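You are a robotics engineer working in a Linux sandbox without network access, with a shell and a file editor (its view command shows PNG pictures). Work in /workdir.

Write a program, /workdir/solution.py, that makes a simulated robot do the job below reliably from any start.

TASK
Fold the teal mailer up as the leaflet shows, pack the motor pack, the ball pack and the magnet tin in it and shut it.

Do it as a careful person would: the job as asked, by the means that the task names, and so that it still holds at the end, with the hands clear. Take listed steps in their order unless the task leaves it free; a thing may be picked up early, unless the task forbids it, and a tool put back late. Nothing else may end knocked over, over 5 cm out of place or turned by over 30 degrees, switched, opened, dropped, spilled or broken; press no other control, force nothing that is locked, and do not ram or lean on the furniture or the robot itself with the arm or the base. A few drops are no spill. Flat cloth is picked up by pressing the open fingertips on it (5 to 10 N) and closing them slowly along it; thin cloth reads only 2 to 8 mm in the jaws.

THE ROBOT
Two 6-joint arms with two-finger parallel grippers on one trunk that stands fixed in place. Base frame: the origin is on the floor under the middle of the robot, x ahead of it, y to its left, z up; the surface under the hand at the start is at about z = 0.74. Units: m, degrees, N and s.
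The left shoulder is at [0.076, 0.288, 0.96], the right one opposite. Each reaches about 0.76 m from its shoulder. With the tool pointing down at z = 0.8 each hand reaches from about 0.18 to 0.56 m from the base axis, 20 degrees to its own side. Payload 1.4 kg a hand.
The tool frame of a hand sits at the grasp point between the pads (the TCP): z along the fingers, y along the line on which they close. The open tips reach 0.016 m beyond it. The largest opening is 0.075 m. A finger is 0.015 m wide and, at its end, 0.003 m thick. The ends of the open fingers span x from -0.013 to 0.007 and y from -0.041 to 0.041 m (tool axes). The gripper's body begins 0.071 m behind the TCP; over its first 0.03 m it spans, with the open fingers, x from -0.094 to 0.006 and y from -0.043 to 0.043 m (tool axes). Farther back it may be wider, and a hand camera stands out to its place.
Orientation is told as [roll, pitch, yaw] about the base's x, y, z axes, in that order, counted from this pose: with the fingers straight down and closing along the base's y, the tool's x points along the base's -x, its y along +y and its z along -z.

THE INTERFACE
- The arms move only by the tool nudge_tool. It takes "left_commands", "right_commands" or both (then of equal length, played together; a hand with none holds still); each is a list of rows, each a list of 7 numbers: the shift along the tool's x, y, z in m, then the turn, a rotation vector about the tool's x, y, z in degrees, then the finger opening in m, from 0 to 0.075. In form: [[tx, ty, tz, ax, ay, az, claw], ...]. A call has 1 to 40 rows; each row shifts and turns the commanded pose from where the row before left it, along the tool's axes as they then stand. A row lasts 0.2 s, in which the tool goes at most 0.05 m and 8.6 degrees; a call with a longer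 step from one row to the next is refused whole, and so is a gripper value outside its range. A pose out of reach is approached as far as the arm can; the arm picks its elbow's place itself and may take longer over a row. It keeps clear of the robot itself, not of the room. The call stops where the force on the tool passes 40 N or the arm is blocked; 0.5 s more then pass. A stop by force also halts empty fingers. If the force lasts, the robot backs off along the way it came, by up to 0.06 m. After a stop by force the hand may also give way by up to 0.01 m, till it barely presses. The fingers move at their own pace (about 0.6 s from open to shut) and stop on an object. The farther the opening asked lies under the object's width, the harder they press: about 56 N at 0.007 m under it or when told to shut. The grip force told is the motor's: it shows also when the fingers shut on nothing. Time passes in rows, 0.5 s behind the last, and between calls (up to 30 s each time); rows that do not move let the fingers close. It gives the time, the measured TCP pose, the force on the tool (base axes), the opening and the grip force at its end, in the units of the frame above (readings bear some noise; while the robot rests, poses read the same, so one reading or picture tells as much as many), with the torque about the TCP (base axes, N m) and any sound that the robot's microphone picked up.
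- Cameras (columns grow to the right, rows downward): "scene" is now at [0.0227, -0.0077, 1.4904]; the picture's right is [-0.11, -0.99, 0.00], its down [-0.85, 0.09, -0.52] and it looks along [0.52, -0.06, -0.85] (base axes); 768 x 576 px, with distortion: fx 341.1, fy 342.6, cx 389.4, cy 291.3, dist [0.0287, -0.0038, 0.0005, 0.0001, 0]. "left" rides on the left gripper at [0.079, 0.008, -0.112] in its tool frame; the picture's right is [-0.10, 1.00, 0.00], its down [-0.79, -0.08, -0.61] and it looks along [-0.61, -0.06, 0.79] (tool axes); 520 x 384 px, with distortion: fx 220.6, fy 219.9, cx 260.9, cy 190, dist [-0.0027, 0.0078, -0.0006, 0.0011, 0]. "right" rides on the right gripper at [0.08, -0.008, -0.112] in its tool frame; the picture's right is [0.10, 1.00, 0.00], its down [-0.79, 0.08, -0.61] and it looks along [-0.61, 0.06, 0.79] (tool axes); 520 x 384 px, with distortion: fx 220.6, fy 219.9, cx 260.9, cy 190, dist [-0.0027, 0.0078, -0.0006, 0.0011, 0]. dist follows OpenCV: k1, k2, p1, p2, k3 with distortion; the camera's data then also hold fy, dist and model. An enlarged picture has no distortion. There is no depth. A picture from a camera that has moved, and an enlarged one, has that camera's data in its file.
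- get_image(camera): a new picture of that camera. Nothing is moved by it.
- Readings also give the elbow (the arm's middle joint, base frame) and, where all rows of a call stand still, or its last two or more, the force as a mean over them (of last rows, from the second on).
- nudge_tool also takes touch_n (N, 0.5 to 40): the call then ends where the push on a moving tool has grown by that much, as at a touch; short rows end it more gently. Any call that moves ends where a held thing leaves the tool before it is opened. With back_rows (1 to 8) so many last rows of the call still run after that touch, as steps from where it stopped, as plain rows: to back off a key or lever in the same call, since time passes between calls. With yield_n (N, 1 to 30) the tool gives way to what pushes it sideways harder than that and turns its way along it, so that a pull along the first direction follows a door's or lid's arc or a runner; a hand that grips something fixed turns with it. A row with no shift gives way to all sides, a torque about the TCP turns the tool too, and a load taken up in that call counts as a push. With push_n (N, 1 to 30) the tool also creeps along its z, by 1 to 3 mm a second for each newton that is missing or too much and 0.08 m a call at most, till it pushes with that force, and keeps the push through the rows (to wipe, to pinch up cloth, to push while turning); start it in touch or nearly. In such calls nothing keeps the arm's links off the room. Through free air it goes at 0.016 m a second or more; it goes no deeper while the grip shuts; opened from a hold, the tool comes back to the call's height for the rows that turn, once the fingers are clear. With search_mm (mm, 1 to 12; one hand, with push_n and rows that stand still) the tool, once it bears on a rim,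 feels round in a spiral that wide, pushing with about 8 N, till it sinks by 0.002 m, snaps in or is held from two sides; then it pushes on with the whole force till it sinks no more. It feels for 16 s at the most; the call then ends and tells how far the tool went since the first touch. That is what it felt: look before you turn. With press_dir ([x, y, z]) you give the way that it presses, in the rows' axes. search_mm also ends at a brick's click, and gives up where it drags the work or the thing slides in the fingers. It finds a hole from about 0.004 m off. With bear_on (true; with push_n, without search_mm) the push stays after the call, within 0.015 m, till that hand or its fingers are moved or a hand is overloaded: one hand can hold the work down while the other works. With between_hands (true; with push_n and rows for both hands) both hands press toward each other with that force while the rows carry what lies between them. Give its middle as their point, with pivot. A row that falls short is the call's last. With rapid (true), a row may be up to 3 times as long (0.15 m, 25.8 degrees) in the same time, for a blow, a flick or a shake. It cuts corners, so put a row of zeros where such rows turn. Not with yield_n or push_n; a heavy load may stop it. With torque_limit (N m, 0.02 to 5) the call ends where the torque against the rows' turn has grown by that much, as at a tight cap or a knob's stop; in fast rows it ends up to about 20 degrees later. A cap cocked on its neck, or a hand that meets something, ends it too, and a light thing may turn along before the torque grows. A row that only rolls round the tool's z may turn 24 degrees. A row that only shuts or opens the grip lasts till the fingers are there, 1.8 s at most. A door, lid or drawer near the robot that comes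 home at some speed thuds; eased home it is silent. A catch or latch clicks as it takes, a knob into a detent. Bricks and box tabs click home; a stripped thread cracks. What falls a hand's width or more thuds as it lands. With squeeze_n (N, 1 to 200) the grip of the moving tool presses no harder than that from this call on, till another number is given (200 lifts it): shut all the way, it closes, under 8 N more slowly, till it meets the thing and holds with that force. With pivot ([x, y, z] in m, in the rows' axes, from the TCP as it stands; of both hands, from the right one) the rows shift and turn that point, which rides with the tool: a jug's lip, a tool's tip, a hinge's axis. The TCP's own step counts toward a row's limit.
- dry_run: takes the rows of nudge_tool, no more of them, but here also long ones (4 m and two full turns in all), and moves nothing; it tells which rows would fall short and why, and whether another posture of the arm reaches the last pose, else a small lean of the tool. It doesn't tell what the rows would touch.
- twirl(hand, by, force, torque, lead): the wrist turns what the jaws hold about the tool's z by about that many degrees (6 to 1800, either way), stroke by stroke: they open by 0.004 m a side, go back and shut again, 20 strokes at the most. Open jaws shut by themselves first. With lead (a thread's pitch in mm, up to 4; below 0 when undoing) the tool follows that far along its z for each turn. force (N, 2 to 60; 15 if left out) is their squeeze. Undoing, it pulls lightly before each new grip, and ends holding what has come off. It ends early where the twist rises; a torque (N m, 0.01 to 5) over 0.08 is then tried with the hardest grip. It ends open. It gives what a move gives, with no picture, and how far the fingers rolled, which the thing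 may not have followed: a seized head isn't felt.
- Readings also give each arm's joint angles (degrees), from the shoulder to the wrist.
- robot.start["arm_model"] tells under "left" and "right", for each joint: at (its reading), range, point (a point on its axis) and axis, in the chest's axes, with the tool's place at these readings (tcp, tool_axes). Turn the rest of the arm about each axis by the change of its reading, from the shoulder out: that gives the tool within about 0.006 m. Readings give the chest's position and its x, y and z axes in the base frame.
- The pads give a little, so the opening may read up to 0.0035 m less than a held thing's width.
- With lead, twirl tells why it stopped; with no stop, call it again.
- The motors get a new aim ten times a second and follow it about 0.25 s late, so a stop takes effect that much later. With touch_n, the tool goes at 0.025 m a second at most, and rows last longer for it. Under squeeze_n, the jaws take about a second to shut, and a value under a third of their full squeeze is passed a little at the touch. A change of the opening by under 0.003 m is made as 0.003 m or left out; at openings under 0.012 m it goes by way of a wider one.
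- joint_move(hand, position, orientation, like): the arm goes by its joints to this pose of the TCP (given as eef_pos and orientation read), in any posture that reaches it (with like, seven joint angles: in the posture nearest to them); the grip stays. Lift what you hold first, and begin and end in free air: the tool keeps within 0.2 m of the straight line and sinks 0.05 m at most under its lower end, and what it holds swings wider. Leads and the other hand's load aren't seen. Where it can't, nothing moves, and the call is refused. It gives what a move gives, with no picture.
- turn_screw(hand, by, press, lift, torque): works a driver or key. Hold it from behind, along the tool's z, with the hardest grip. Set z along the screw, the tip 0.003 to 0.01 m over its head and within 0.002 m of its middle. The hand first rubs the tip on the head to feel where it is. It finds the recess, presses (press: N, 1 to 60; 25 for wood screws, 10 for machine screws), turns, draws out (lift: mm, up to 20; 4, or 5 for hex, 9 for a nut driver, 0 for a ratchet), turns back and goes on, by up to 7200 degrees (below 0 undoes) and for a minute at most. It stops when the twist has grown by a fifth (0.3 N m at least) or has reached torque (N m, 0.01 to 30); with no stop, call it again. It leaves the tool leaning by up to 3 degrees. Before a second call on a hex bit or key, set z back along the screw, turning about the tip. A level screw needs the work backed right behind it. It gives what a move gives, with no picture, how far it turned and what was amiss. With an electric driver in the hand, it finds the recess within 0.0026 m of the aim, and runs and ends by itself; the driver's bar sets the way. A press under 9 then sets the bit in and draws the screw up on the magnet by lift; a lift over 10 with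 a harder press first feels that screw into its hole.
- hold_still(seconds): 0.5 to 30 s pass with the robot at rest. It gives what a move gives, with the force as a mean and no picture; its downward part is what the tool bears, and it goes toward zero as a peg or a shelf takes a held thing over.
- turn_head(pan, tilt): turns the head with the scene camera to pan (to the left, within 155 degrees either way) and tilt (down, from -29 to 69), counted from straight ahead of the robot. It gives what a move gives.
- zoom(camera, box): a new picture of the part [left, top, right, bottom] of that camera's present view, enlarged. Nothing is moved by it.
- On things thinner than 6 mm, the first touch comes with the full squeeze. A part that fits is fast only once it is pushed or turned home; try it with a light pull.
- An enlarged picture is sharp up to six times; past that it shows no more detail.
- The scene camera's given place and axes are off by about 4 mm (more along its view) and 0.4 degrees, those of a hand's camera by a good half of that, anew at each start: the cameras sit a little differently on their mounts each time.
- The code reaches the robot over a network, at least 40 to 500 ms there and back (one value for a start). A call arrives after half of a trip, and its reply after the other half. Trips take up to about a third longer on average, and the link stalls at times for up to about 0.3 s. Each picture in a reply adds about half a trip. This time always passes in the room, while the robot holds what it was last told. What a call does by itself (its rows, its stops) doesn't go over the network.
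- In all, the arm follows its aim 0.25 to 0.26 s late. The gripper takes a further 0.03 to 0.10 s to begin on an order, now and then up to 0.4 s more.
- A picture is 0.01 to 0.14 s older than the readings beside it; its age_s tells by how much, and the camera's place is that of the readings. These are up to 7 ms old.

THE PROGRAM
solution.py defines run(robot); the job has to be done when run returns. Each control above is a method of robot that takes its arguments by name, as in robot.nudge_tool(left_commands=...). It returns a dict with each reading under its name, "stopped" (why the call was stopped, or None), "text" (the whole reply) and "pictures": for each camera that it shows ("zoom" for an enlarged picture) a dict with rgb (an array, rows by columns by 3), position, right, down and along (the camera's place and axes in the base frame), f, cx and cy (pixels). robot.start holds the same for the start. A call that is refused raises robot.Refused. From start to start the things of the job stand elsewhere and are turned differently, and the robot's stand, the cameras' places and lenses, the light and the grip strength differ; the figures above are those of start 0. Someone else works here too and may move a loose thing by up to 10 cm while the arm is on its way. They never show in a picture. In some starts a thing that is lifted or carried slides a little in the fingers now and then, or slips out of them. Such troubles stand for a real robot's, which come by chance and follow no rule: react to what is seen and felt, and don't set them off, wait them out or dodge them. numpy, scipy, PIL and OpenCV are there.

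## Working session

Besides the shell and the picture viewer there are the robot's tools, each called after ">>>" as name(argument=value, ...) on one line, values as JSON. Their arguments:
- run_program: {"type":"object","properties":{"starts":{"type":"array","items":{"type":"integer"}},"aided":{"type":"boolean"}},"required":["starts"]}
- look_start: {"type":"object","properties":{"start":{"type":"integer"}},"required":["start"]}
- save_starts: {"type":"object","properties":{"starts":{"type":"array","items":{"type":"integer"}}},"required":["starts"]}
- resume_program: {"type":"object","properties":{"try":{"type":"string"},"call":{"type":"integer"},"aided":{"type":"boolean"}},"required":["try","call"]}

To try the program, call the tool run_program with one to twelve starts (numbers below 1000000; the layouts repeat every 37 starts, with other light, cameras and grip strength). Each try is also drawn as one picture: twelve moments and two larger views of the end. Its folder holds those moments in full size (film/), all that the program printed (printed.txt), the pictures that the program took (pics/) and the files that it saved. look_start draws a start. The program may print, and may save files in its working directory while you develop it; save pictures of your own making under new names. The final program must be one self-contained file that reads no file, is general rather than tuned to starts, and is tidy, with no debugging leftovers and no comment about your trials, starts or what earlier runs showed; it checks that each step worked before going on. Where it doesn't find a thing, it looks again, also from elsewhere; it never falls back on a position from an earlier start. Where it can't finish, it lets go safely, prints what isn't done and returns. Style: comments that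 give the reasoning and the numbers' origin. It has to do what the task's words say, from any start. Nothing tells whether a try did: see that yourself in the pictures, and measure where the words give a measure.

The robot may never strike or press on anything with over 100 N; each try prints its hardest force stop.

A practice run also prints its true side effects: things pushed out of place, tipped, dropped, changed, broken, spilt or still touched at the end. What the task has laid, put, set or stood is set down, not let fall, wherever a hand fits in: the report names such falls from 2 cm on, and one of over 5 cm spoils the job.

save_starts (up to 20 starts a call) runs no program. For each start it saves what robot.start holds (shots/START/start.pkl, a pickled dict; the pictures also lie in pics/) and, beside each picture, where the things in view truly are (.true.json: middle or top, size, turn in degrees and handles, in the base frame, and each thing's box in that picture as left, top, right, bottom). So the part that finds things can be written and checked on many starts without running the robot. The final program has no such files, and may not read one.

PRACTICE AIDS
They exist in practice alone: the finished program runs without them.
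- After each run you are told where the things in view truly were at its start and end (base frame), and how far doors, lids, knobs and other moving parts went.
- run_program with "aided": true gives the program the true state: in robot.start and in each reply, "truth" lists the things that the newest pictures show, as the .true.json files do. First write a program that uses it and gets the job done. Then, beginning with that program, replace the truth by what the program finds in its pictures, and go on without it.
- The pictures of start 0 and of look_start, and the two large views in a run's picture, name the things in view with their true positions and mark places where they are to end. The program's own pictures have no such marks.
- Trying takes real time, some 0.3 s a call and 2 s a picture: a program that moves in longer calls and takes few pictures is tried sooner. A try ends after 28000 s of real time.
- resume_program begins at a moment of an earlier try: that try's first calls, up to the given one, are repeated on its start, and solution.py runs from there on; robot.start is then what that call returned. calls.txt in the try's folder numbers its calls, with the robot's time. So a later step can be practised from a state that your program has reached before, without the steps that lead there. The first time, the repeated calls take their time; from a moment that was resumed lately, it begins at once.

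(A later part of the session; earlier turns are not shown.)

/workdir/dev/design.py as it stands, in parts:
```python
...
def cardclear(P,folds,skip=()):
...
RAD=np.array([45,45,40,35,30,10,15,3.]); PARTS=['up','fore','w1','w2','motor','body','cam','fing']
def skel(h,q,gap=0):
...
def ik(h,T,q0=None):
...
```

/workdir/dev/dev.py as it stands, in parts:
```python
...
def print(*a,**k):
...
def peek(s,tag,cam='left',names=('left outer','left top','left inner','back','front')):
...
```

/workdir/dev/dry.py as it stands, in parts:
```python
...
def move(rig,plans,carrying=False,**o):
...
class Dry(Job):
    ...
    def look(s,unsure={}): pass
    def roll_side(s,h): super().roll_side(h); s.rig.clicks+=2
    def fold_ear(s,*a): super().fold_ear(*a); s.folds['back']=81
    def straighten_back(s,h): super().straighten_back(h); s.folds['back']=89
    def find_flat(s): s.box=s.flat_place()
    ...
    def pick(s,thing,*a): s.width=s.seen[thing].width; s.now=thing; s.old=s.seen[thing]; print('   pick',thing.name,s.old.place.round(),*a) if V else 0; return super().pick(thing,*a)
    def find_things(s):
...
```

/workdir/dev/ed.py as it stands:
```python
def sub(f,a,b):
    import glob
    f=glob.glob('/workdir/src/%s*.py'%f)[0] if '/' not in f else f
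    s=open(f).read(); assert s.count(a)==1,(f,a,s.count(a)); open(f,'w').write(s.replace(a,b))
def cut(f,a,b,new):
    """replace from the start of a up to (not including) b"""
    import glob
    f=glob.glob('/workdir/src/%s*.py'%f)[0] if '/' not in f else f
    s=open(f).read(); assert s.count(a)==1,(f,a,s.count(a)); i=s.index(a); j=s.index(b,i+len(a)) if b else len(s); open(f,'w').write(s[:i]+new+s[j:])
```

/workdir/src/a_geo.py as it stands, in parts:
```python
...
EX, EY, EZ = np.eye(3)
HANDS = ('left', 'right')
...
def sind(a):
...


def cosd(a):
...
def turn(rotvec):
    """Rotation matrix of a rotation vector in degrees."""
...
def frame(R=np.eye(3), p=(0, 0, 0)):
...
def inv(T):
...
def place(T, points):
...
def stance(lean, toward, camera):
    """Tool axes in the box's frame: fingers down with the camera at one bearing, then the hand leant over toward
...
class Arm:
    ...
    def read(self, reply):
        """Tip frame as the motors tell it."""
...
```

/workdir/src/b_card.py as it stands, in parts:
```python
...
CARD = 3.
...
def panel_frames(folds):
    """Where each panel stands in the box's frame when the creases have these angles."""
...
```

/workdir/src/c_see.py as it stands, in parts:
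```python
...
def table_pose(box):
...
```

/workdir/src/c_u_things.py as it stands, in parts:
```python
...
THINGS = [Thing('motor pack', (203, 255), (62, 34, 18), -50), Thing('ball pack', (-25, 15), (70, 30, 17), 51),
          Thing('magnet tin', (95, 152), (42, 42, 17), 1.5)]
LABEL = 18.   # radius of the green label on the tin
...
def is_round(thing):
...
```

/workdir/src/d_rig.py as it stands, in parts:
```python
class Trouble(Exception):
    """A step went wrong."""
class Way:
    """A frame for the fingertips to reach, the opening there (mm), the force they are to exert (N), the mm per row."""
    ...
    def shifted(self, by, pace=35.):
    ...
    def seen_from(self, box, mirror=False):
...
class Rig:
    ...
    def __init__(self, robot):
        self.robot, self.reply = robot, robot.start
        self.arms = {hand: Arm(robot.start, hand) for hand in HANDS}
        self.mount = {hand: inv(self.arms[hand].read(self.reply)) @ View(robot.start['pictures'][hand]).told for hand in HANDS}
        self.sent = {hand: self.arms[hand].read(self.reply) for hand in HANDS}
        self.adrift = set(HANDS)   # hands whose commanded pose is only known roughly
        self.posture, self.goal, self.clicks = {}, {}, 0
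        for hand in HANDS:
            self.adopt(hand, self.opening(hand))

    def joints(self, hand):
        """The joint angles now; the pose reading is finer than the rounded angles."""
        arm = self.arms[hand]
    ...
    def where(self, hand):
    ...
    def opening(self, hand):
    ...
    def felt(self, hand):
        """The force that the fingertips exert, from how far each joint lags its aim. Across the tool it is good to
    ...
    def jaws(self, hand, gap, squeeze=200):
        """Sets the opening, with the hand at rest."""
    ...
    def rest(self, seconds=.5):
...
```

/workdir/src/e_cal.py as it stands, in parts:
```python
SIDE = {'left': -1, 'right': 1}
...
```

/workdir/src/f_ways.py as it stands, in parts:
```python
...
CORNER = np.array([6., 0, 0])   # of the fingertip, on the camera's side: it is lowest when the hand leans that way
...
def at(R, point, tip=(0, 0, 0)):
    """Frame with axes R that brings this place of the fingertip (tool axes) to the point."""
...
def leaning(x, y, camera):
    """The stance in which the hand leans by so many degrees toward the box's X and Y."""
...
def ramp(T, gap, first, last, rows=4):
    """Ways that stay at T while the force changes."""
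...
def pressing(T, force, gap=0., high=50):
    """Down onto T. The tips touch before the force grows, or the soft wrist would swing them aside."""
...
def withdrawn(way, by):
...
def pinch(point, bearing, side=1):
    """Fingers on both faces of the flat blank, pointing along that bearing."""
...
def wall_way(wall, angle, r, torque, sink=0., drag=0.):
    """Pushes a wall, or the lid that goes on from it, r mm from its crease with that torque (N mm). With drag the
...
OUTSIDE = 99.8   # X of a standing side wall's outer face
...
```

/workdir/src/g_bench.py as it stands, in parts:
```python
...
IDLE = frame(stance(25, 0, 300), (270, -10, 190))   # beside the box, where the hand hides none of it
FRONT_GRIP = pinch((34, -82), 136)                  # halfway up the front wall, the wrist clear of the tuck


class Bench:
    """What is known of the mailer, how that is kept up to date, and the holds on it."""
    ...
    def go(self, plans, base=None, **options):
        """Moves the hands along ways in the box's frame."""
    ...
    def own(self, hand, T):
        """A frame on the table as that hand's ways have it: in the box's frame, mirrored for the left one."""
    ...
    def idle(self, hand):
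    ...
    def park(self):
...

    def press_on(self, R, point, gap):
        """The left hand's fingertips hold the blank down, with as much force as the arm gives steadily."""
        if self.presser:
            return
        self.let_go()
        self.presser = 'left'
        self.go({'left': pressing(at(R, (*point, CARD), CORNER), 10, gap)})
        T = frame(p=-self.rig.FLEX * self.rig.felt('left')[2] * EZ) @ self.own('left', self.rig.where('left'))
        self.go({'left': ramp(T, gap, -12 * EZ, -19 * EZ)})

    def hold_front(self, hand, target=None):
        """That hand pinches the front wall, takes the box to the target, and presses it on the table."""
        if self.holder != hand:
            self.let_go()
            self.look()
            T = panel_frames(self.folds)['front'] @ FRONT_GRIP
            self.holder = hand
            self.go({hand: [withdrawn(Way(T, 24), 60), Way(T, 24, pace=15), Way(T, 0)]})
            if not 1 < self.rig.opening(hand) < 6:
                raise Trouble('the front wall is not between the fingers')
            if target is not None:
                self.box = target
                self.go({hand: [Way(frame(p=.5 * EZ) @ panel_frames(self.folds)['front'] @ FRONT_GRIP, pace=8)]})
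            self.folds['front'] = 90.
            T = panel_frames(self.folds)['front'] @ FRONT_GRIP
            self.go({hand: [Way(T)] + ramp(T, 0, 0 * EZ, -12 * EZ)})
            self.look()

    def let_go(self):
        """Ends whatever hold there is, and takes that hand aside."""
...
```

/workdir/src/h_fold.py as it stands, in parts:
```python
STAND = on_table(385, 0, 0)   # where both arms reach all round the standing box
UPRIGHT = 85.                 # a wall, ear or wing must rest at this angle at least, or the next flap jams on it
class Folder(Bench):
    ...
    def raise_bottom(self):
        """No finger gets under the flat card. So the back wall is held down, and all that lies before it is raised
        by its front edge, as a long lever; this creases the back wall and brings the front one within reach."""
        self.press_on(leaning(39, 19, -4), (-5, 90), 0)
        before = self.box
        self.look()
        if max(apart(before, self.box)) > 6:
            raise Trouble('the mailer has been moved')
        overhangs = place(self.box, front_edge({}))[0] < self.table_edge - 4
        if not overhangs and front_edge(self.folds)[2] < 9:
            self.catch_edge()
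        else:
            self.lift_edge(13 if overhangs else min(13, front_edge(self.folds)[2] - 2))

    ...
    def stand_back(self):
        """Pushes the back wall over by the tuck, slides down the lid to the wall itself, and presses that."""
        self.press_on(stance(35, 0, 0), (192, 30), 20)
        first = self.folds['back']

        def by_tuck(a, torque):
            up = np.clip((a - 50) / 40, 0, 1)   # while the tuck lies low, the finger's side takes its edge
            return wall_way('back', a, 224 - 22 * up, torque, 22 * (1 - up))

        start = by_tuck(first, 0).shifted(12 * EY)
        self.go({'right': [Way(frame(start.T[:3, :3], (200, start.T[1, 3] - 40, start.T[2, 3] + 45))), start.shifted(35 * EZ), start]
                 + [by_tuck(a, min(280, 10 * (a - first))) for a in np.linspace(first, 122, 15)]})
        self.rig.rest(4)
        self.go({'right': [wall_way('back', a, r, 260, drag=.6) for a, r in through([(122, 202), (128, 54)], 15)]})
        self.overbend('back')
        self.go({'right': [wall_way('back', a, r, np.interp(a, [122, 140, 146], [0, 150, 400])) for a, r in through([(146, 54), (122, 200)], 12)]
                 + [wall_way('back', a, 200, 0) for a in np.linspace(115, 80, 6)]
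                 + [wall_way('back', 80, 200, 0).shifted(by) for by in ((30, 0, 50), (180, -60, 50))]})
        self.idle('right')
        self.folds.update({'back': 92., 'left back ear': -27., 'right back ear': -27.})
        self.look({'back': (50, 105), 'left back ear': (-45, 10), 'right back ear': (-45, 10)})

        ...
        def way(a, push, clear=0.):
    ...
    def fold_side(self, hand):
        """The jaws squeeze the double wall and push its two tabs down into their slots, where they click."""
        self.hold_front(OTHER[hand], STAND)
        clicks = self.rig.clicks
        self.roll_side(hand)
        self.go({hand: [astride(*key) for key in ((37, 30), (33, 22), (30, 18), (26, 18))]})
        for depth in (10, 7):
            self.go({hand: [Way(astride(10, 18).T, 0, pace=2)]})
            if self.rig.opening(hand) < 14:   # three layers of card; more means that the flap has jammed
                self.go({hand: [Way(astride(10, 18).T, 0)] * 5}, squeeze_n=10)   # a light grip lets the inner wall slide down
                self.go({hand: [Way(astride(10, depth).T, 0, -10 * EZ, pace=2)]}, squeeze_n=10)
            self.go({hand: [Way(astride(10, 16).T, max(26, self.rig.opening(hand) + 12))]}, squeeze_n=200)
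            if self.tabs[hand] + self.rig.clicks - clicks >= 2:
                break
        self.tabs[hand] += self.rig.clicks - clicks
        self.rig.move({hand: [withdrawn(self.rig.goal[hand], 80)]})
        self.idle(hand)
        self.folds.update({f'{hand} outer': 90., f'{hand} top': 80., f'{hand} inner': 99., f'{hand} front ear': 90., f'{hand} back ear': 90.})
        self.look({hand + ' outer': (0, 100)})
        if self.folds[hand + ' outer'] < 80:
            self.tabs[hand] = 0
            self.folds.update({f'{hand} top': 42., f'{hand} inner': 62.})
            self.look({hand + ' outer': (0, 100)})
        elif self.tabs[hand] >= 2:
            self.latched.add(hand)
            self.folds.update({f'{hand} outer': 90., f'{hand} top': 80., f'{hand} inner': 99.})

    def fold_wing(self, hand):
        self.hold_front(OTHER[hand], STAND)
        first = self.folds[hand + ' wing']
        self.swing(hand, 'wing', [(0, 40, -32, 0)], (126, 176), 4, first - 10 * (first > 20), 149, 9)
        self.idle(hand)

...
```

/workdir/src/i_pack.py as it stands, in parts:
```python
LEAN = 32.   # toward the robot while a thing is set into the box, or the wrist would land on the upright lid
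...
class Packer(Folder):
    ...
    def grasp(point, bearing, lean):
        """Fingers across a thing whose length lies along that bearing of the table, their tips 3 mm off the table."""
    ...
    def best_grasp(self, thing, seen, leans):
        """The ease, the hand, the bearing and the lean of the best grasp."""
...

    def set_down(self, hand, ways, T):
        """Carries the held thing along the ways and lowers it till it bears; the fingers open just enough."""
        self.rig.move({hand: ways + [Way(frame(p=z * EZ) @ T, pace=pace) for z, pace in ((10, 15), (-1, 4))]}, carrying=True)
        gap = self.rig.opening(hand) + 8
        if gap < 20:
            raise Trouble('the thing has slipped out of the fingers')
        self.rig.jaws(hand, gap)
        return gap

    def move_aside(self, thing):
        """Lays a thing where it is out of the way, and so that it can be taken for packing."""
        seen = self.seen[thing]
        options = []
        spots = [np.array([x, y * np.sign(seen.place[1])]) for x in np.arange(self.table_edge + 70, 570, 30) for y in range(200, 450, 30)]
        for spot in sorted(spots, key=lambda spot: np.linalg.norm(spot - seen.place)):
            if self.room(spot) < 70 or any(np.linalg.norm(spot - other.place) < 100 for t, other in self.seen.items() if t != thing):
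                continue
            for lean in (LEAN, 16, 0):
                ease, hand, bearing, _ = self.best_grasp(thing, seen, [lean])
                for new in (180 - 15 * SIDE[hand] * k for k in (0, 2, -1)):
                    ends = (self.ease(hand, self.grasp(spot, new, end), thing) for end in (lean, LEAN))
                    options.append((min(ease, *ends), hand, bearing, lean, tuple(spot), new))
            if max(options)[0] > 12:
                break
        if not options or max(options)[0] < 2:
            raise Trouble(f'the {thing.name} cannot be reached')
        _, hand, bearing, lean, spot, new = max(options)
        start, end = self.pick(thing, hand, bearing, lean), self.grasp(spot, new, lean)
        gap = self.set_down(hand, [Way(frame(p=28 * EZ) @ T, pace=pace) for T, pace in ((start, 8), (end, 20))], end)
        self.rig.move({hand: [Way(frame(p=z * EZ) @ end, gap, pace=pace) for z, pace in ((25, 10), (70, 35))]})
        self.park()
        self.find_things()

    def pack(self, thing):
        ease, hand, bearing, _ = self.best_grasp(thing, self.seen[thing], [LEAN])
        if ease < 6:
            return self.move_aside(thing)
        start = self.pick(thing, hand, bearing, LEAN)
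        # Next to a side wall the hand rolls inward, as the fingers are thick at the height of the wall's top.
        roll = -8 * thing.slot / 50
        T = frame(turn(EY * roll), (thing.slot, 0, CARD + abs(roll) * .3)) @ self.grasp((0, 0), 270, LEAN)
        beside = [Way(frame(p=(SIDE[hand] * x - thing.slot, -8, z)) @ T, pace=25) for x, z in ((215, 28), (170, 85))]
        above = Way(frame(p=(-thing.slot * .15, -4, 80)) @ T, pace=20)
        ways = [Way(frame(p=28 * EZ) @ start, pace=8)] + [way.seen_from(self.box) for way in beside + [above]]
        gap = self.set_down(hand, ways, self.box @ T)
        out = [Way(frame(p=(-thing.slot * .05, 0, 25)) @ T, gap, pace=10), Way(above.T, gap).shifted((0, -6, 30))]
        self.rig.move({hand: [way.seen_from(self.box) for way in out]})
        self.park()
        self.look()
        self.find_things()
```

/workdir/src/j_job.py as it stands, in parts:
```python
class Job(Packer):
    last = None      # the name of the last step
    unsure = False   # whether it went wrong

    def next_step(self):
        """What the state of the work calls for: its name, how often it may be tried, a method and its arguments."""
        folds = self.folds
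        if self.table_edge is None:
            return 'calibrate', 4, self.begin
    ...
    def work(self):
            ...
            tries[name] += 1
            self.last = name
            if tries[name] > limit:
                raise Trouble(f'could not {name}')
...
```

```bash
cd /workdir; W=170 dev/lg 067
```

```text
roll_side:1381 #164 | l [81 -8 37] e[0.2 -1.6 0.6] f[-1 2 -7] g37.7
exp:1788 #165 | l [86 -5 21] e[-0.8 0.9 2.6] f[-1 2 -7] g25.2
  PEEK 26 LO 89.0 LT 57.0 LI 106.2 B 90.8 F 88.5 g25.2 F0 clicks 0
exp:1790 #167 | l [91 -5 19] e[-1.2 1.1 1. ] f[0 1 -1] g15.3
  PEEK 16 LO 89.9 LT 59.9 LI 113.7 B 90.8 F 88.5 g15.3 F1 clicks 0
exp:1790 #169 | l [92 -5 19] e[-1.2 0.8 0.7] f[-1 0 -1] g11.2
  PEEK 12.5 LO 90.3 LT 60.9 LI 117.3 B 90.8 F 88.5 g11.2 F0 clicks 0
exp:1792 #171 | l [93 -5 19] e[-2.3 0.8 0.7] f[0 0 0] g11.2
  PEEK 11 LO 90.3 LT 60.9 LI 117.3 B 90.8 F 88.5 g11.2 F2 clicks 0
exp:1792 #173 | l [93 -6 19] e[-2.2 0.3 0.8] f[0 0 -1] g9.9
  PEEK 10 LO 90.4 LT 60.5 LI 118.9 B 90.8 F 88.5 g9.9 F3 clicks 0
exp:1792 #175 | l [93 -6 19] e[-1.4 0.1 0.6] f[0 1 -2] g8.5
  PEEK 9.3 LO 90.4 LT 60.9 LI 118.8 B 90.8 F 88.5 g8.5 F56 clicks 0
exp:1792 #177 | l [93 -6 19] e[-1.4 0. 0.7] f[0 1 -3] g8.8
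  PEEK 8.5 LO 90.4 LT 60.2 LI 119.4 B 90.8 F 88.5 g8.8 F23 clicks 0
exp:1792 #179 | l [94 -6 19] e[-1.2 -0.2 0.7] f[0 2 -3] g8.8
  PEEK 0 LO 90.4 LT 60.4 LI 119.2 B 90.8 F 88.5 g8.8 F23 clicks 0
exp:1794 #181 | l [94 -6 19] e[-1.1 -0.3 0.7] f[0 2 -3] g8.8
  PEEK sq10 LO 90.4 LT 60.5 LI 119.2 B 90.8 F 88.5 g8.8 F23 clicks 0
exp:1795 #183 | l [94 -7 17] e[-0.5 -1. 4.9] f[-1 8 -26] g8.8
  PEEK down LO 90.4 LT 60.6 LI 119.0 B 90.8 F 88.4 g8.8 F23 clicks 0
exp:1796 #185 | l [94 -7 19] e[-0.8 -1.2 0.7] f[0 1 -4] g8.8
  PEEK up LO 90.4 LT 60.7 LI 118.9 B 90.8 F 88.4 g8.8 F23 clicks 0
exp:1794 #187 | l [94 -7 19] e[-0.8 -1.4 0.7] f[0 2 -5] g8.8
  PEEK sq5 LO 90.4 LT 60.8 LI 118.9 B 90.8 F 88.4 g8.8 F22 clicks 0
exp:1795 #189 | l [95 -8 17] e[0.1 -2.4 4.6] f[0 8 -27] g8.8
  PEEK down LO 90.4 LT 61.1 LI 118.6 B 90.8 F 88.4 g8.8 F22 clicks 0
exp:1796 #191 | l [94 -7 19] e[-0.8 -1.2 0.7] f[0 2 -4] g8.8
  PEEK up LO 90.4 LT 61.2 LI 118.5 B 90.8 F 88.4 g8.8 F22 clicks 0
exp:1794 #193 | l [94 -7 19] e[-0.7 -1.3 0.7] f[0 2 -5] g8.8
  PEEK sq2 LO 90.4 LT 61.2 LI 118.5 B 90.8 F 88.4 g8.8 F22 clicks 0
exp:1795 #195 | l [95 -8 17] e[0. -2.4 4.6] f[0 8 -26] g8.8
  PEEK down LO 90.4 LT 61.2 LI 118.4 B 90.8 F 88.3 g8.8 F22 clicks 0
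exp:1796 #197 | l [94 -7 19] e[-0.7 -1.2 0.6] f[0 2 -5] g8.8
  PEEK up LO 90.4 LT 61.3 LI 118.3 B 90.8 F 88.3 g8.8 F22 clicks 0
PRINT DONE
END #198 real 52 s
```

```bash
cd /workdir; cat > /tmp/x.py <<'E'
def astride(gap, z, roll=0):
    return Way(frame(leaning(-roll, -33, 270), (OUTSIDE - gap / 2, -6, z)), gap, pace=6)
def exp(s):
    h='left'; s.roll_side(h); r=4
    s.go({h: [astride(*key) for key in ((37, 30), (33, 22), (30, 18,r/2), (26, 18,r))]}); peek(s,'26')
    s.go({h: [Way(astride(7, 18,r).T, 0, pace=2)]},squeeze_n=10); peek(s,'sq')
    s.go({h: [Way(astride(7, 18,r).T, 0, pace=2)]*5},squeeze_n=10); peek(s,'sq')
    for z,f in ((16,3),(14,6),(12,8),(10,10)):
        s.go({h: [Way(astride(7, z,r).T, 0, -f*EZ, pace=2)]},squeeze_n=10); peek(s,'down')
E
./mk runs/065_start8/s163.state '' /tmp/x.py
```

```text
(no output)
```

>>> resume_program(try="065_start8", call=163, aided=true)

```text
start 8: the program ran to its end; ended at 467 s after 15 calls; force stops 0; side effects: mailer front is still touched; mailer left side is still touched; mailer left inner is still touched; picture: runs/068_start8/film.png
truly, at the start (base frame, m): teal mailer middle [0.471, -0.128, 0.741], turned -61.0 degrees; motor pack middle [0.368, 0.263, 0.749], turned 98.0 degrees; teal mailer inside top [0.474, -0.126, 0.743], turned -61.0 degrees; ball pack middle [0.5, 0.264, 0.748], turned 3.0 degrees; magnet tin middle [0.457, -0.38, 0.748], turned 27.0 degrees; teal mailer front wall middle [0.397, -0.17, 0.741], turned to 0.0 degrees (shut 90.0, open 0.0); teal mailer right front ear middle [0.456, -0.273, 0.741], turned to -0.0 degrees (shut 90.0, open 0.0); teal mailer left front ear middle [0.339, -0.066, 0.741], turned to -0.0 degrees (shut 90.0, open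 0.0); teal mailer right outer wall middle [0.535, -0.241, 0.741], turned to -0.0 degrees (shut 90.0, open 0.0); teal mailer left outer wall middle [0.407, -0.015, 0.741], turned to -0.0 degrees (shut 90.0, open 0.0); teal mailer right wall top middle [0.552, -0.272, 0.741], turned to 0.0 degrees (shut 90.0, open 0.0); teal mailer left inner wall middle [0.373, 0.046, 0.741], turned to 0.0 degrees (shut 90.0, open 0.0); teal mailer back wall middle [0.545, -0.086, 0.741], turned to -0.0 degrees (shut 90.0, open 0.0); teal mailer left wall top middle [0.39, 0.016, 0.741], turned to 0.0 degrees (shut 90.0, open 0.0); teal mailer right inner wall middle [0.568, -0.301, 0.741], turned to 0.0 degrees (shut 90.0, open 0.0); teal mailer right back ear middle [0.602, -0.19, 0.741], turned to 0.0 degrees (shut 90.0, open 0.0)
truly, at the end (base frame, m): teal mailer middle [0.379, -0.002, 0.741], turned -92.0 degrees; teal mailer inside top [0.383, -0.002, 0.743], turned -92.0 degrees; ball pack middle [0.5, 0.264, 0.748], turned 3.0 degrees; teal mailer left front ear middle [0.35, 0.094, 0.772], turned to 90.0 degrees (shut 90.0, open 0.0); teal mailer left outer wall middle [0.381, 0.096, 0.773], turned to 90.4 degrees (shut 90.0, open 0.0); teal mailer left inner wall middle [0.381, 0.09, 0.777], turned to 118.0 degrees (shut 90.0, open 0.0); teal mailer left wall top middle [0.381, 0.093, 0.806], turned to 61.7 degrees (shut 90.0, open 0.0); teal mailer front wall middle [0.324, 0.0, 0.773], turned to 88.5 degrees (shut 90.0, open 0.0); teal mailer right front ear middle [0.345, -0.097, 0.772], turned to 87.5 degrees (shut 90.0, open 0.0); teal mailer right back ear middle [0.406, -0.099, 0.771], turned to 86.4 degrees (shut 90.0, open 0.0); teal mailer right outer wall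 middle [0.375, -0.132, 0.742], turned to 0.8 degrees (shut 90.0, open 0.0); teal mailer left lid wing middle [0.434, 0.107, 0.857], turned to -1.3 degrees (shut 90.0, open 0.0); teal mailer back wall middle [0.432, -0.003, 0.773], turned to 90.8 degrees (shut 90.0, open 0.0); teal mailer right wall top middle [0.374, -0.167, 0.742], turned to 0.5 degrees (shut 90.0, open 0.0); teal mailer lid middle [0.43, -0.003, 0.857], turned to 0.6 degrees (shut 90.0, open 0.0); teal mailer right lid wing middle [0.427, -0.113, 0.857], turned to 0.1 degrees (shut 90.0, open 0.0)
truly, parts that move: teal mailer front wall turns from 90 (shut) to 0 (open) degrees: 0 at the start, 0 to 88.6 on the way, 88.5 at the end; teal mailer right front ear turns from 90 (shut) to 0 (open) degrees: -0 at the start, -0 to 87.5 on the way, 87.5 at the end; teal mailer left front ear turns from 90 (shut) to 0 (open) degrees: -0 at the start, -0 to 90 on the way, 90 at the end; teal mailer right outer wall turns from 90 (shut) to 0 (open) degrees: -0 at the start, -0 to 0.8 on the way, 0.8 at the end; teal mailer left outer wall turns from 90 (shut) to 0 (open) degrees: -0 at the start, -0 to 90.4 on the way, 90.4 at the end; teal mailer right wall top turns from 90 (shut) to 0 (open) degrees: 0 at the start, 0 to 0.5 on the way, 0.5 at the end; teal mailer left inner wall turns from 90 (shut) to 0 (open) degrees: 0 at the start, 0 to 118.9 on the way, 118 at the end; teal mailer back wall turns from 90 (shut) to 0 (open) degrees: -0 at the start, -0 to 92.2 on the way, 90.8 at the end
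DONE
```

```bash
cd /workdir; W=170 dev/lg 068
```

```text
roll_side:1381 #164 | l [81 -8 37] e[0.2 -1.6 0.6] f[-1 2 -7] g37.7
exp:1790 #165 | l [85 -6 20] e[-1.3 0.3 1.7] f[1 1 -4] g25.2
  PEEK 26 LO 90.4 LT 57.4 LI 107.8 B 90.8 F 88.5 g25.2 F0 clicks 0
exp:1791 #167 | l [94 -6 19] e[-2.3 0.1 0.9] f[1 1 -3] g9.9
  PEEK sq LO 90.4 LT 60.7 LI 118.9 B 90.8 F 88.6 g9.9 F17 clicks 0
exp:1792 #169 | l [94 -6 19] e[-2.4 -0.1 0.9] f[1 1 -3] g9.9
  PEEK sq LO 90.4 LT 60.8 LI 118.8 B 90.8 F 88.6 g9.9 F12 clicks 0
exp:1794 #171 | l [94 -7 18] e[-2.3 -0.9 2.3] f[1 4 -12] g9.9
  PEEK down LO 90.4 LT 60.8 LI 118.8 B 90.8 F 88.6 g9.9 F11 clicks 0
exp:1794 #173 | l [95 -7 17] e[-1.8 -1.4 3. ] f[1 5 -19] g9.9
  PEEK down LO 90.4 LT 61.0 LI 118.6 B 90.8 F 88.6 g9.9 F12 clicks 0
exp:1794 #175 | l [94 -7 15] e[-2. -1.2 2.6] f[1 5 -20] g10.2
  PEEK down LO 90.4 LT 61.3 LI 118.3 B 90.8 F 88.6 g10.2 F13 clicks 0
exp:1794 #177 | l [94 -7 11] e[-2.2 -0.9 1. ] f[1 3 -18] g10.2
  PEEK down LO 90.4 LT 61.7 LI 118.0 B 90.8 F 88.5 g10.2 F13 clicks 0
PRINT DONE
END #178 real 23 s
```

```bash
cd /workdir; cat > /tmp/x.py <<'E'
def exp(s):
    h='left'; s.roll_side(h)
    s.go({h: [astride(*key) for key in ((37, 30), (33, 22), (30, 18), (26, 18))]}); peek(s,'26')
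    for g in (16,12.5):
        s.go({h: [Way(astride(g, 18).T, g, pace=2)]*3}); peek(s,g)
    s.go({h: [Way(astride(10, 18).T, 0, pace=2)]}); peek(s,'full')
    s.go({h: [Way(astride(10, 18).T, 0, pace=2)]*5},squeeze_n=10); peek(s,'sq')
    for z,f in ((17.5,1),(17,2),(16,3),(15,4.5),(14,6),(12,8),(10,10)):
        s.go({h: [Way(astride(10, z).T, 0, -f*EZ, pace=2)]},squeeze_n=10); peek(s,'down')
E
./mk runs/064_start13/s141.state '' /tmp/x.py
```

```text
(no output)
```

>>> resume_program(try="064_start13", call=141, aided=true)

```text
start 13: the program ran to its end; ended at 449 s after 30 calls; force stops 0; side effects: mailer front is still touched; mailer left side is still touched; mailer left inner is still touched; picture: runs/069_start13/film.png
truly, at the start (base frame, m): teal mailer middle [0.477, 0.069, 0.741], turned -51.0 degrees; motor pack middle [0.439, 0.361, 0.749], turned 13.0 degrees; teal mailer inside top [0.481, 0.071, 0.743], turned -51.0 degrees; ball pack middle [0.541, 0.446, 0.748], turned -173.0 degrees; magnet tin middle [0.505, -0.257, 0.748], turned 171.0 degrees; teal mailer left inner wall middle [0.353, 0.224, 0.741], turned to 0.0 degrees (shut 90.0, open 0.0); teal mailer left wall top middle [0.374, 0.198, 0.741], turned to 0.0 degrees (shut 90.0, open 0.0); teal mailer left outer wall middle [0.396, 0.171, 0.741], turned to -0.0 degrees (shut 90.0, open 0.0); teal mailer left front ear middle [0.338, 0.109, 0.741], turned to -0.0 degrees (shut 90.0, open 0.0); teal mailer front wall middle [0.411, 0.016, 0.741], turned to 0.0 degrees (shut 90.0, open 0.0); teal mailer left back ear middle [0.469, 0.214, 0.741], turned to 0.0 degrees (shut 90.0, open 0.0); teal mailer right front ear middle [0.486, -0.076,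 0.741], turned to -0.0 degrees (shut 90.0, open 0.0); teal mailer left lid wing middle [0.541, 0.261, 0.741], turned to 0.0 degrees (shut 90.0, open 0.0); teal mailer right outer wall middle [0.559, -0.033, 0.741], turned to -0.0 degrees (shut 90.0, open 0.0); teal mailer back wall middle [0.544, 0.123, 0.741], turned to -0.0 degrees (shut 90.0, open 0.0); teal mailer right wall top middle [0.58, -0.06, 0.741], turned to 0.0 degrees (shut 90.0, open 0.0)
truly, at the end (base frame, m): teal mailer middle [0.391, 0.004, 0.741], turned -90.0 degrees; motor pack middle [0.439, 0.361, 0.749], turned 13.0 degrees; teal mailer inside top [0.395, 0.004, 0.743], turned -90.0 degrees; ball pack middle [0.541, 0.446, 0.748], turned -173.0 degrees; magnet tin middle [0.505, -0.257, 0.748], turned 171.0 degrees; teal mailer left front ear middle [0.359, 0.099, 0.772], turned to 89.8 degrees (shut 90.0, open 0.0); teal mailer left outer wall middle [0.39, 0.102, 0.773], turned to 90.3 degrees (shut 90.0, open 0.0); teal mailer left inner wall middle [0.39, 0.095, 0.775], turned to 100.0 degrees (shut 90.0, open 0.0); teal mailer left wall top middle [0.39, 0.098, 0.805], turned to 80.3 degrees (shut 90.0, open 0.0); teal mailer front wall middle [0.336, 0.003, 0.773], turned to 88.5 degrees (shut 90.0, open 0.0); teal mailer left back ear middle [0.421, 0.099, 0.773], turned to 89.8 degrees (shut 90.0, open 0.0); teal mailer right front ear middle [0.36, -0.092, 0.772], turned to 88.9 degrees (shut 90.0, open 0.0); teal mailer right back ear middle [0.423, -0.092, 0.773], turned to 86.9 degrees (shut 90.0, open 0.0); teal mailer right outer wall middle [0.391, -0.126, 0.742], turned to 0.8 degrees (shut 90.0, open 0.0); teal mailer left lid wing middle [0.448, 0.114, 0.857], turned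 to 0.1 degrees (shut 90.0, open 0.0); teal mailer back wall middle [0.446, 0.004, 0.773], turned to 87.7 degrees (shut 90.0, open 0.0)
truly, parts that move: teal mailer left inner wall turns from 90 (shut) to 0 (open) degrees: 0 at the start, 0 to 103.1 on the way, 100 at the end; teal mailer left wall top turns from 90 (shut) to 0 (open) degrees: 0 at the start, -0.6 to 94.1 on the way, 80.3 at the end; teal mailer left outer wall turns from 90 (shut) to 0 (open) degrees: -0 at the start, -0.1 to 90.3 on the way, 90.3 at the end; teal mailer left front ear turns from 90 (shut) to 0 (open) degrees: -0 at the start, -37.5 to 152.4 on the way, 89.8 at the end; teal mailer front wall turns from 90 (shut) to 0 (open) degrees: 0 at the start, -0.9 to 150.7 on the way, 88.5 at the end; teal mailer left back ear turns from 90 (shut) to 0 (open) degrees: 0 at the start, -56.6 to 144.3 on the way, 89.8 at the end; teal mailer right front ear turns from 90 (shut) to 0 (open) degrees: -0 at the start, -37.5 to 149.5 on the way, 88.9 at the end; teal mailer left lid wing turns from 90 (shut) to 0 (open) degrees: 0 at the start, 0 to 0.1 on the way, 0.1 at the end
DONE
```

```bash
cd /workdir; W=170 dev/lg 069
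```

```text
get_under:1352 #142 | r [41 -56 44] e[2. 0. -1.3] f[-1 0 0] g2.1 | l [252 -7 90] e[2.1 -1. 0.2] f[-3 0 -2]
get_under:1353 #143 | l [216 -8 2] e[2.9 -1.8 -1.8] f[-2 0 -1]
get_under:1354 #144 | r [37 -57 29] e[1.5 -1.1 -0.2] f[-4 1 -19] g2.1
roll_side:1381 #145 | l [82 -8 39] e[0.9 -1.6 1.9] f[0 4 -11] g35.9
exp:1788 #146 | l [87 -4 20] e[-0. 2.2 2. ] f[0 0 -3] g24.9
  PEEK 26 LO 89.4 LT 94.1 LI 67.9 B 85.0 F 89.3 g24.9 F4 clicks 0
   !! 148 stopped in row 5 (left hand): the held thing left the tool; the commanded pose is now the measured one
exp:1790 #150 | l [92 -6 18] e[0.1 -0.5 -0.2] f[0 0 0] g16.5
  PEEK 16 LO 89.7 LT 76.6 LI 102.6 B 85.0 F 88.9 g16.5 F0 clicks 0
exp:1790 #152 | l [94 -7 17] e[0.8 -0.8 -0.8] f[0 -1 1] g12.5
  PEEK 12.5 LO 89.7 LT 77.1 LI 102.1 B 85.0 F 88.9 g12.5 F0 clicks 0
exp:1791 #154 | l [96 -6 17] e[1.2 -0.4 -0.8] f[0 -1 2] g8.5
  PEEK full LO 90.1 LT 78.1 LI 102.3 B 85.0 F 88.7 g8.5 F51 clicks 0
exp:1792 #156 | l [96 -6 17] e[1.1 -0.5 -0.8] f[0 -1 2] g9.1
  PEEK sq LO 90.0 LT 78.1 LI 102.2 B 85.0 F 88.6 g9.1 F13 clicks 0
exp:1794 #158 | l [96 -7 17] e[1.2 -0.7 -0.1] f[0 0 -2] g9.1
  PEEK down LO 89.8 LT 78.1 LI 102.2 B 85.0 F 88.7 g9.1 F13 clicks 0
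exp:1794 #160 | l [96 -7 17] e[0.7 -1.5 -0.4] f[0 0 -3] g9.1
  PEEK down LO 89.7 LT 78.1 LI 102.2 B 85.0 F 88.6 g9.1 F14 clicks 0
exp:1794 #162 | l [95 -8 16] e[0.4 -1.9 0.3] f[-1 2 -8] g9.1
  PEEK down LO 89.9 LT 78.1 LI 102.2 B 85.0 F 88.5 g9.1 F14 clicks 0
exp:1794 #164 | l [97 -7 15] e[1.8 -1.1 0.5] f[-1 2 -10] g9.1
  PEEK down LO 90.0 LT 78.8 LI 101.6 B 85.0 F 88.5 g9.1 F13 clicks 0
exp:1794 #166 | l [97 -7 15] e[1.8 -1.3 1. ] f[-1 3 -15] g9.1
  PEEK down LO 90.0 LT 79.7 LI 100.6 B 85.0 F 88.5 g9.1 F13 clicks 0
   !! 168 heard: click, click
exp:1794 #168 | l [97 -7 12] e[2.1 -0.7 0.1] f[-1 2 -13] g9.3
  PEEK down LO 90.3 LT 80.3 LI 100.0 B 87.4 F 88.5 g9.3 F9 clicks 2
exp:1794 #170 | l [97 -6 10] e[2.1 -0.5 -0.4] f[-1 1 -13] g9.4
  PEEK down LO 90.3 LT 80.3 LI 100.0 B 87.7 F 88.5 g9.4 F10 clicks 2
PRINT DONE
END #171 real 51 s
```

```bash
cd /workdir; cat > /tmp/t1.py <<'E'
exec(open('/workdir/dev/design.py').read())
for pt,b in (((34,-82),136),((34,-82),145),((34,-82),152),((45,-82),136),((55,-82),140),((60,-82),150)):
  out=[]
  for B in (90,95,99,103):
    f={'front':90,'back':B}
    T=panel_frames(f)['front']@pinch(pt,b); q,e=ik('right',STAND@T); A,k=skel('right',q,0)
    out.append(min((round(cardclear(place(inv(STAND),A[k==j]),f,('front','bottom'))[0]-RAD[j]),PARTS[j]) for j in range(7)))
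  print(pt,b,out,q.round(),place(inv(STAND),A[k==2])[[0,-1]].round().tolist())
E
python3 /tmp/t1.py
```

```text
(34, -82) 136 [(15, 'cam'), (15, 'cam'), (15, 'cam'), (12, 'w2')] [ 31.  26. 132.  -6.  52. -49.] [[153.0, -84.0, 253.0], [135.0, -54.0, 188.0]]
(34, -82) 145 [(4, 'cam'), (4, 'cam'), (4, 'cam'), (4, 'cam')] [ 28.  28. 137. -19.  43. -48.] [[177.0, -90.0, 232.0], [159.0, -54.0, 171.0]]
(34, -82) 152 [(-5, 'cam'), (-5, 'cam'), (-5, 'cam'), (-5, 'cam')] [ 25.  31. 140. -30.  37. -45.] [[194.0, -96.0, 212.0], [175.0, -54.0, 154.0]]
(45, -82) 136 [(20, 'cam'), (20, 'cam'), (20, 'cam'), (20, 'cam')] [ 30.  25. 133.  -5.  51. -51.] [[162.0, -83.0, 254.0], [146.0, -54.0, 188.0]]
(55, -82) 140 [(19, 'cam'), (19, 'cam'), (19, 'cam'), (19, 'cam')] [ 26.  25. 136.  -9.  47. -52.] [[182.0, -85.0, 246.0], [167.0, -54.0, 181.0]]
(60, -82) 150 [(7, 'cam'), (7, 'cam'), (7, 'cam'), (7, 'cam')] [ 21.  29. 141. -21.  36. -52.] [[210.0, -91.0, 222.0], [196.0, -54.0, 159.0]]
```

```bash
cd /workdir; cat > /tmp/e3.py <<'E'
exec(open('/workdir/dev/ed.py').read())
cut('g_','    def press_on(','    def hold_front(','''    def press_on(self, hand, T, gap):
        """That hand's fingertips hold the blank down, with as much force as the arm gives steadily."""
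        if self.presser != hand:
            self.let_go()
            self.presser = hand
            self.go({hand: pressing(T, 10, gap)})
            T = frame(p=-self.rig.FLEX * self.rig.felt(hand)[2] * EZ) @ self.own(hand, self.rig.where(hand))
            self.go({hand: ramp(T, gap, -12 * EZ, -19 * EZ)})

''')
sub('g_','''the wrist clear of the tuck
''','''the wrist clear of the tuck
ON_BACK = at(leaning(39, 19, -4), (-5, 90, CARD), CORNER)
ON_FLAP = at(stance(35, 0, 0), (192, 30, CARD), CORNER)
''')
s=open('/workdir/src/h_fold.py').read()
s=s.replace("self.press_on(leaning(39, 19, -4), (-5, 90), 0)","self.press_on('left', ON_BACK, 0)").replace("self.press_on(stance(35, 0, 0), (192, 30), 20)","self.press_on('left', ON_FLAP, 20)")
open('/workdir/src/h_fold.py','w').write(s)
cut('h_','    def straighten_back(','    def roll_side(','''    def straighten_back(self):
        """Folding the ears sets the back wall back, which lifts their ends so that the side flaps cannot come down
        over them. Held 12 degrees past upright, it creeps home again."""
        self.idle('left')
        self.press_on('right', ON_FLAP, 20)
        self.look()
        first = self.folds['back']
        clear = wall_way('back', first - 5, 200, 0)
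        around = [clear.shifted(by) for by in ((180, -60, 50), (30, 0, 50))]
        self.go({'left': [*around, clear] + [wall_way('back', a, 200, 7 * (a - first)) for a in np.linspace(first, 101, 6)]})
        self.rig.rest(10)
        self.go({'left': [wall_way('back', 90, 200, 0), clear] + around[::-1]})
        self.idle('left')
        self.look()

''')
sub('j_','''        for hand in HANDS:
            if hand not in self.latched:
                if folds['back'] < UPRIGHT and not self.latched and self.last != 'straighten the back wall':
                    return 'straighten the back wall', 4, self.straighten_back, hand
''','''        if folds['back'] < UPRIGHT + 1 and not self.latched:
            return 'straighten the back wall', 4, self.straighten_back
        for hand in HANDS:
            if hand not in self.latched:
''')
sub('j_','''    last = None      # the name of the last step
    unsure = False   # whether it went wrong
''','''    unsure = False   # whether the last step went wrong
''')
sub('j_','''            self.last = name
''','')
s=open('/workdir/dev/dry.py').read()
s=s.replace("def straighten_back(s,h): super().straighten_back(h)","def straighten_back(s): super().straighten_back()")
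open('/workdir/dev/dry.py','w').write(s)
E
python3 /tmp/e3.py; python3 dev/dry.py 3; ./mk
```

```text
   pick motor pack [397. 244.] left 248.0 32.0
   pick ball pack [487. 226.] left 96.0 32.0
   pick motor pack [410. 380.] left 165.0 32.0
   pick ball pack [530. 260.] left 210.00000000000003 32.0
   pick magnet tin [ 431. -411.] right 240 32.0
3 x_c 359 mo[410 380] ba[530 260]
3 [3] fold_front:111 right J3 17 q[ 46   2 158 -35  83 -56] body 3 fore
2 [3] fold_front:115 right J3 17 q[ 46   2 158 -35  83 -56] body 3 fore
low parts beyond the flaps 307.9116144872009 -16.25640162850891 26.066911865351187
arms {('lift_edge:93', 'right'): (39, 'fing-body')}
```

```bash
cd /workdir; cat > /tmp/e4.py <<'E'
exec(open('/workdir/dev/ed.py').read())
sub('h_','''        self.idle('left')
        self.press_on('right', ON_FLAP, 20)''','''        self.let_go()
        self.idle('left')
        self.press_on('right', ON_FLAP, 20)''')
cut('h_','''        self.tabs[hand] += self.rig.clicks - clicks
''','''    def fold_wing''','''        self.rig.move({hand: [withdrawn(self.rig.goal[hand], 80)]})
        self.idle(hand)
        self.folds.update({f'{hand} outer': 90., f'{hand} top': 80., f'{hand} inner': 99., f'{hand} front ear': 90., f'{hand} back ear': 90.})
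        self.look({hand + ' outer': (0, 100)})
        if self.folds[hand + ' outer'] < 80:
            self.tabs[hand] = 0
            self.folds.update({f'{hand} top': 42., f'{hand} inner': 62.})
            self.look({hand + ' outer': (0, 100)})
            return
        # Only the tabs can keep the wall shut; so if it stays shut twice, they are home even though no click was heard.
        self.tabs[hand] += max(self.rig.clicks - clicks, 1)
        if self.tabs[hand] >= 2:
            self.latched.add(hand)
            self.folds.update({f'{hand} outer': 90., f'{hand} top': 80., f'{hand} inner': 99.})

''')
sub('h_',"if self.tabs[hand] + self.rig.clicks - clicks >= 2:","if self.rig.clicks - clicks >= 2:")
cut('i_','    def set_down(','    def move_aside(','''    def set_down(self, hand, ways, T):
        """Carries the held thing along the ways and lowers it till it bears; the fingers open just enough."""
        self.rig.move({hand: ways + [Way(frame(p=z * EZ) @ T, pace=pace) for z, pace in ((10, 15), (-1, 4))]}, carrying=True)
        gap = self.rig.opening(hand) + 8
        if gap < 20:
            raise Trouble('the thing has slipped out of the fingers')
        self.rig.jaws(hand, gap)
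        return gap

    def carry(self, hand, start, ways, end):
        """Takes the held thing from start to end. If the hand is stopped, it is put back rather than let fall."""
        ways = [Way(frame(p=28 * EZ) @ start, pace=8)] + ways
        try:
            return self.set_down(hand, ways, end)
        except Trouble:
            if self.rig.opening(hand) > 12:
                here = self.rig.where(hand)[:2, 3]
                nearest = np.argmin([np.linalg.norm(way.T[:2, 3] - here) for way in ways])
                self.set_down(hand, ways[nearest::-1], start)
            raise

''')
sub('i_',"gap = self.set_down(hand, [Way(frame(p=28 * EZ) @ T, pace=pace) for T, pace in ((start, 8), (end, 20))], end)","gap = self.carry(hand, start, [Way(frame(p=28 * EZ) @ end, pace=20)], end)")
cut('i_','    def pack(self',None,'''    def free_slot(self, thing):
        """The X and the height at which a thing is set into the box: its own place, unless another thing has got
        there; then the nearest free one, or else on top."""
        spans = []
        for other, seen in self.packed.items():
            bearing = seen.bearing - table_pose(self.box)[2]
            half = (seen.width * abs(cosd(bearing)) + other.size[0] * abs(sind(bearing))) / 2
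            spans.append((place(inv(self.box), (*seen.place, 0))[0], seen.width / 2 if is_round(other) else half))
        for x in sorted(range(-50, 52), key=lambda x: abs(x - thing.slot)):
            if all(abs(x - middle) > half + self.seen[thing].width / 2 + 5 for middle, half in spans):   # 5: a fingertip
                return x, CARD
        return min(spans, key=lambda span: abs(span[0]))[0].clip(-50, 50), CARD + max(other.size[2] for other in self.packed)

    def pack(self, thing):
        ease, hand, bearing, _ = self.best_grasp(thing, self.seen[thing], [LEAN])
        if ease < 6:
            return self.move_aside(thing)
        slot, floor = self.free_slot(thing)
        start = self.pick(thing, hand, bearing, LEAN)
        # Next to a side wall the hand rolls inward, as the fingers are thick at the height of the wall's top.
        roll = -8 * slot / 50
        T = frame(turn(EY * roll), (slot, 0, CARD + abs(roll) * .3)) @ self.grasp((0, 0), 270, LEAN)
        beside = [Way(frame(p=(SIDE[hand] * x - slot, -8, z)) @ T, pace=25) for x, z in ((215, 28), (170, 85))]
        above = Way(frame(p=(-slot * .15, -4, 80)) @ T, pace=20)
        T = frame(p=(floor - CARD) * EZ) @ T
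        gap = self.carry(hand, start, [way.seen_from(self.box) for way in beside + [above]], self.box @ T)
        out = [Way(frame(p=(-slot * .05, 0, 25)) @ T, gap, pace=10), Way(above.T, gap).shifted((0, -6, 30))]
        self.rig.move({hand: [way.seen_from(self.box) for way in out]})
        self.park()
        self.look()
        self.find_things()
''')
sub('c_u_',"(42, 42, 17), 1.5)]","(42, 42, 17), 1)]")
E
python3 /tmp/e4.py; python3 dev/dry.py 3 | head -7; ./mk; grep -h "STEP None" -B4 runs/064_start{2,13,4}/log.txt runs/063_start*/log.txt| grep "~" | cut -c1-220
```

```text
   pick motor pack [397. 244.] left 248.0 32.0
   pick ball pack [487. 226.] left 96.0 32.0
   pick motor pack [410. 380.] left 165.0 32.0
   pick ball pack [530. 260.] left 210.00000000000003 32.0
   pick magnet tin [ 431. -411.] right 240 32.0
3 x_c 359 mo[410 380] ba[530 260]
3 [3] fold_front:111 right J3 17 q[ 46   2 158 -35  83 -56] body 3 fore
  ~289/359 #301 box [386.6 0.7 -0.4] true-est [-2.6 -6.7 -1.6] tilt 0 F 88 B 92 LID 88 TK 86 LW 90 RW 90
  ~279/346 #271 box [382.3 2. -0.2] true-est [2.7 1. 0.2] tilt 0 F 88 B 92 LID 88 TK 86 LW 89 RW 90
  ~280/347 #286 box [378.5 0.8 -0.5] true-est [-1.5 2.2 0.5] tilt 0 F 88 B 92 LID 88 TK 86 LW 89 RW 91
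  ~287/355 #271 box [384.2 1.1 -0.3] true-est [5.8 -3.1 -0.7] tilt 0 F 88 B 92 LID 88 TK 86 LW 89 RW 91
  ~288/357 #292 box [378.9 1.7 -0.6] true-est [-0.9 -3.7 -0.4] tilt 0 F 88 B 92 LID 88 TK 86 LW 89 RW 90
```

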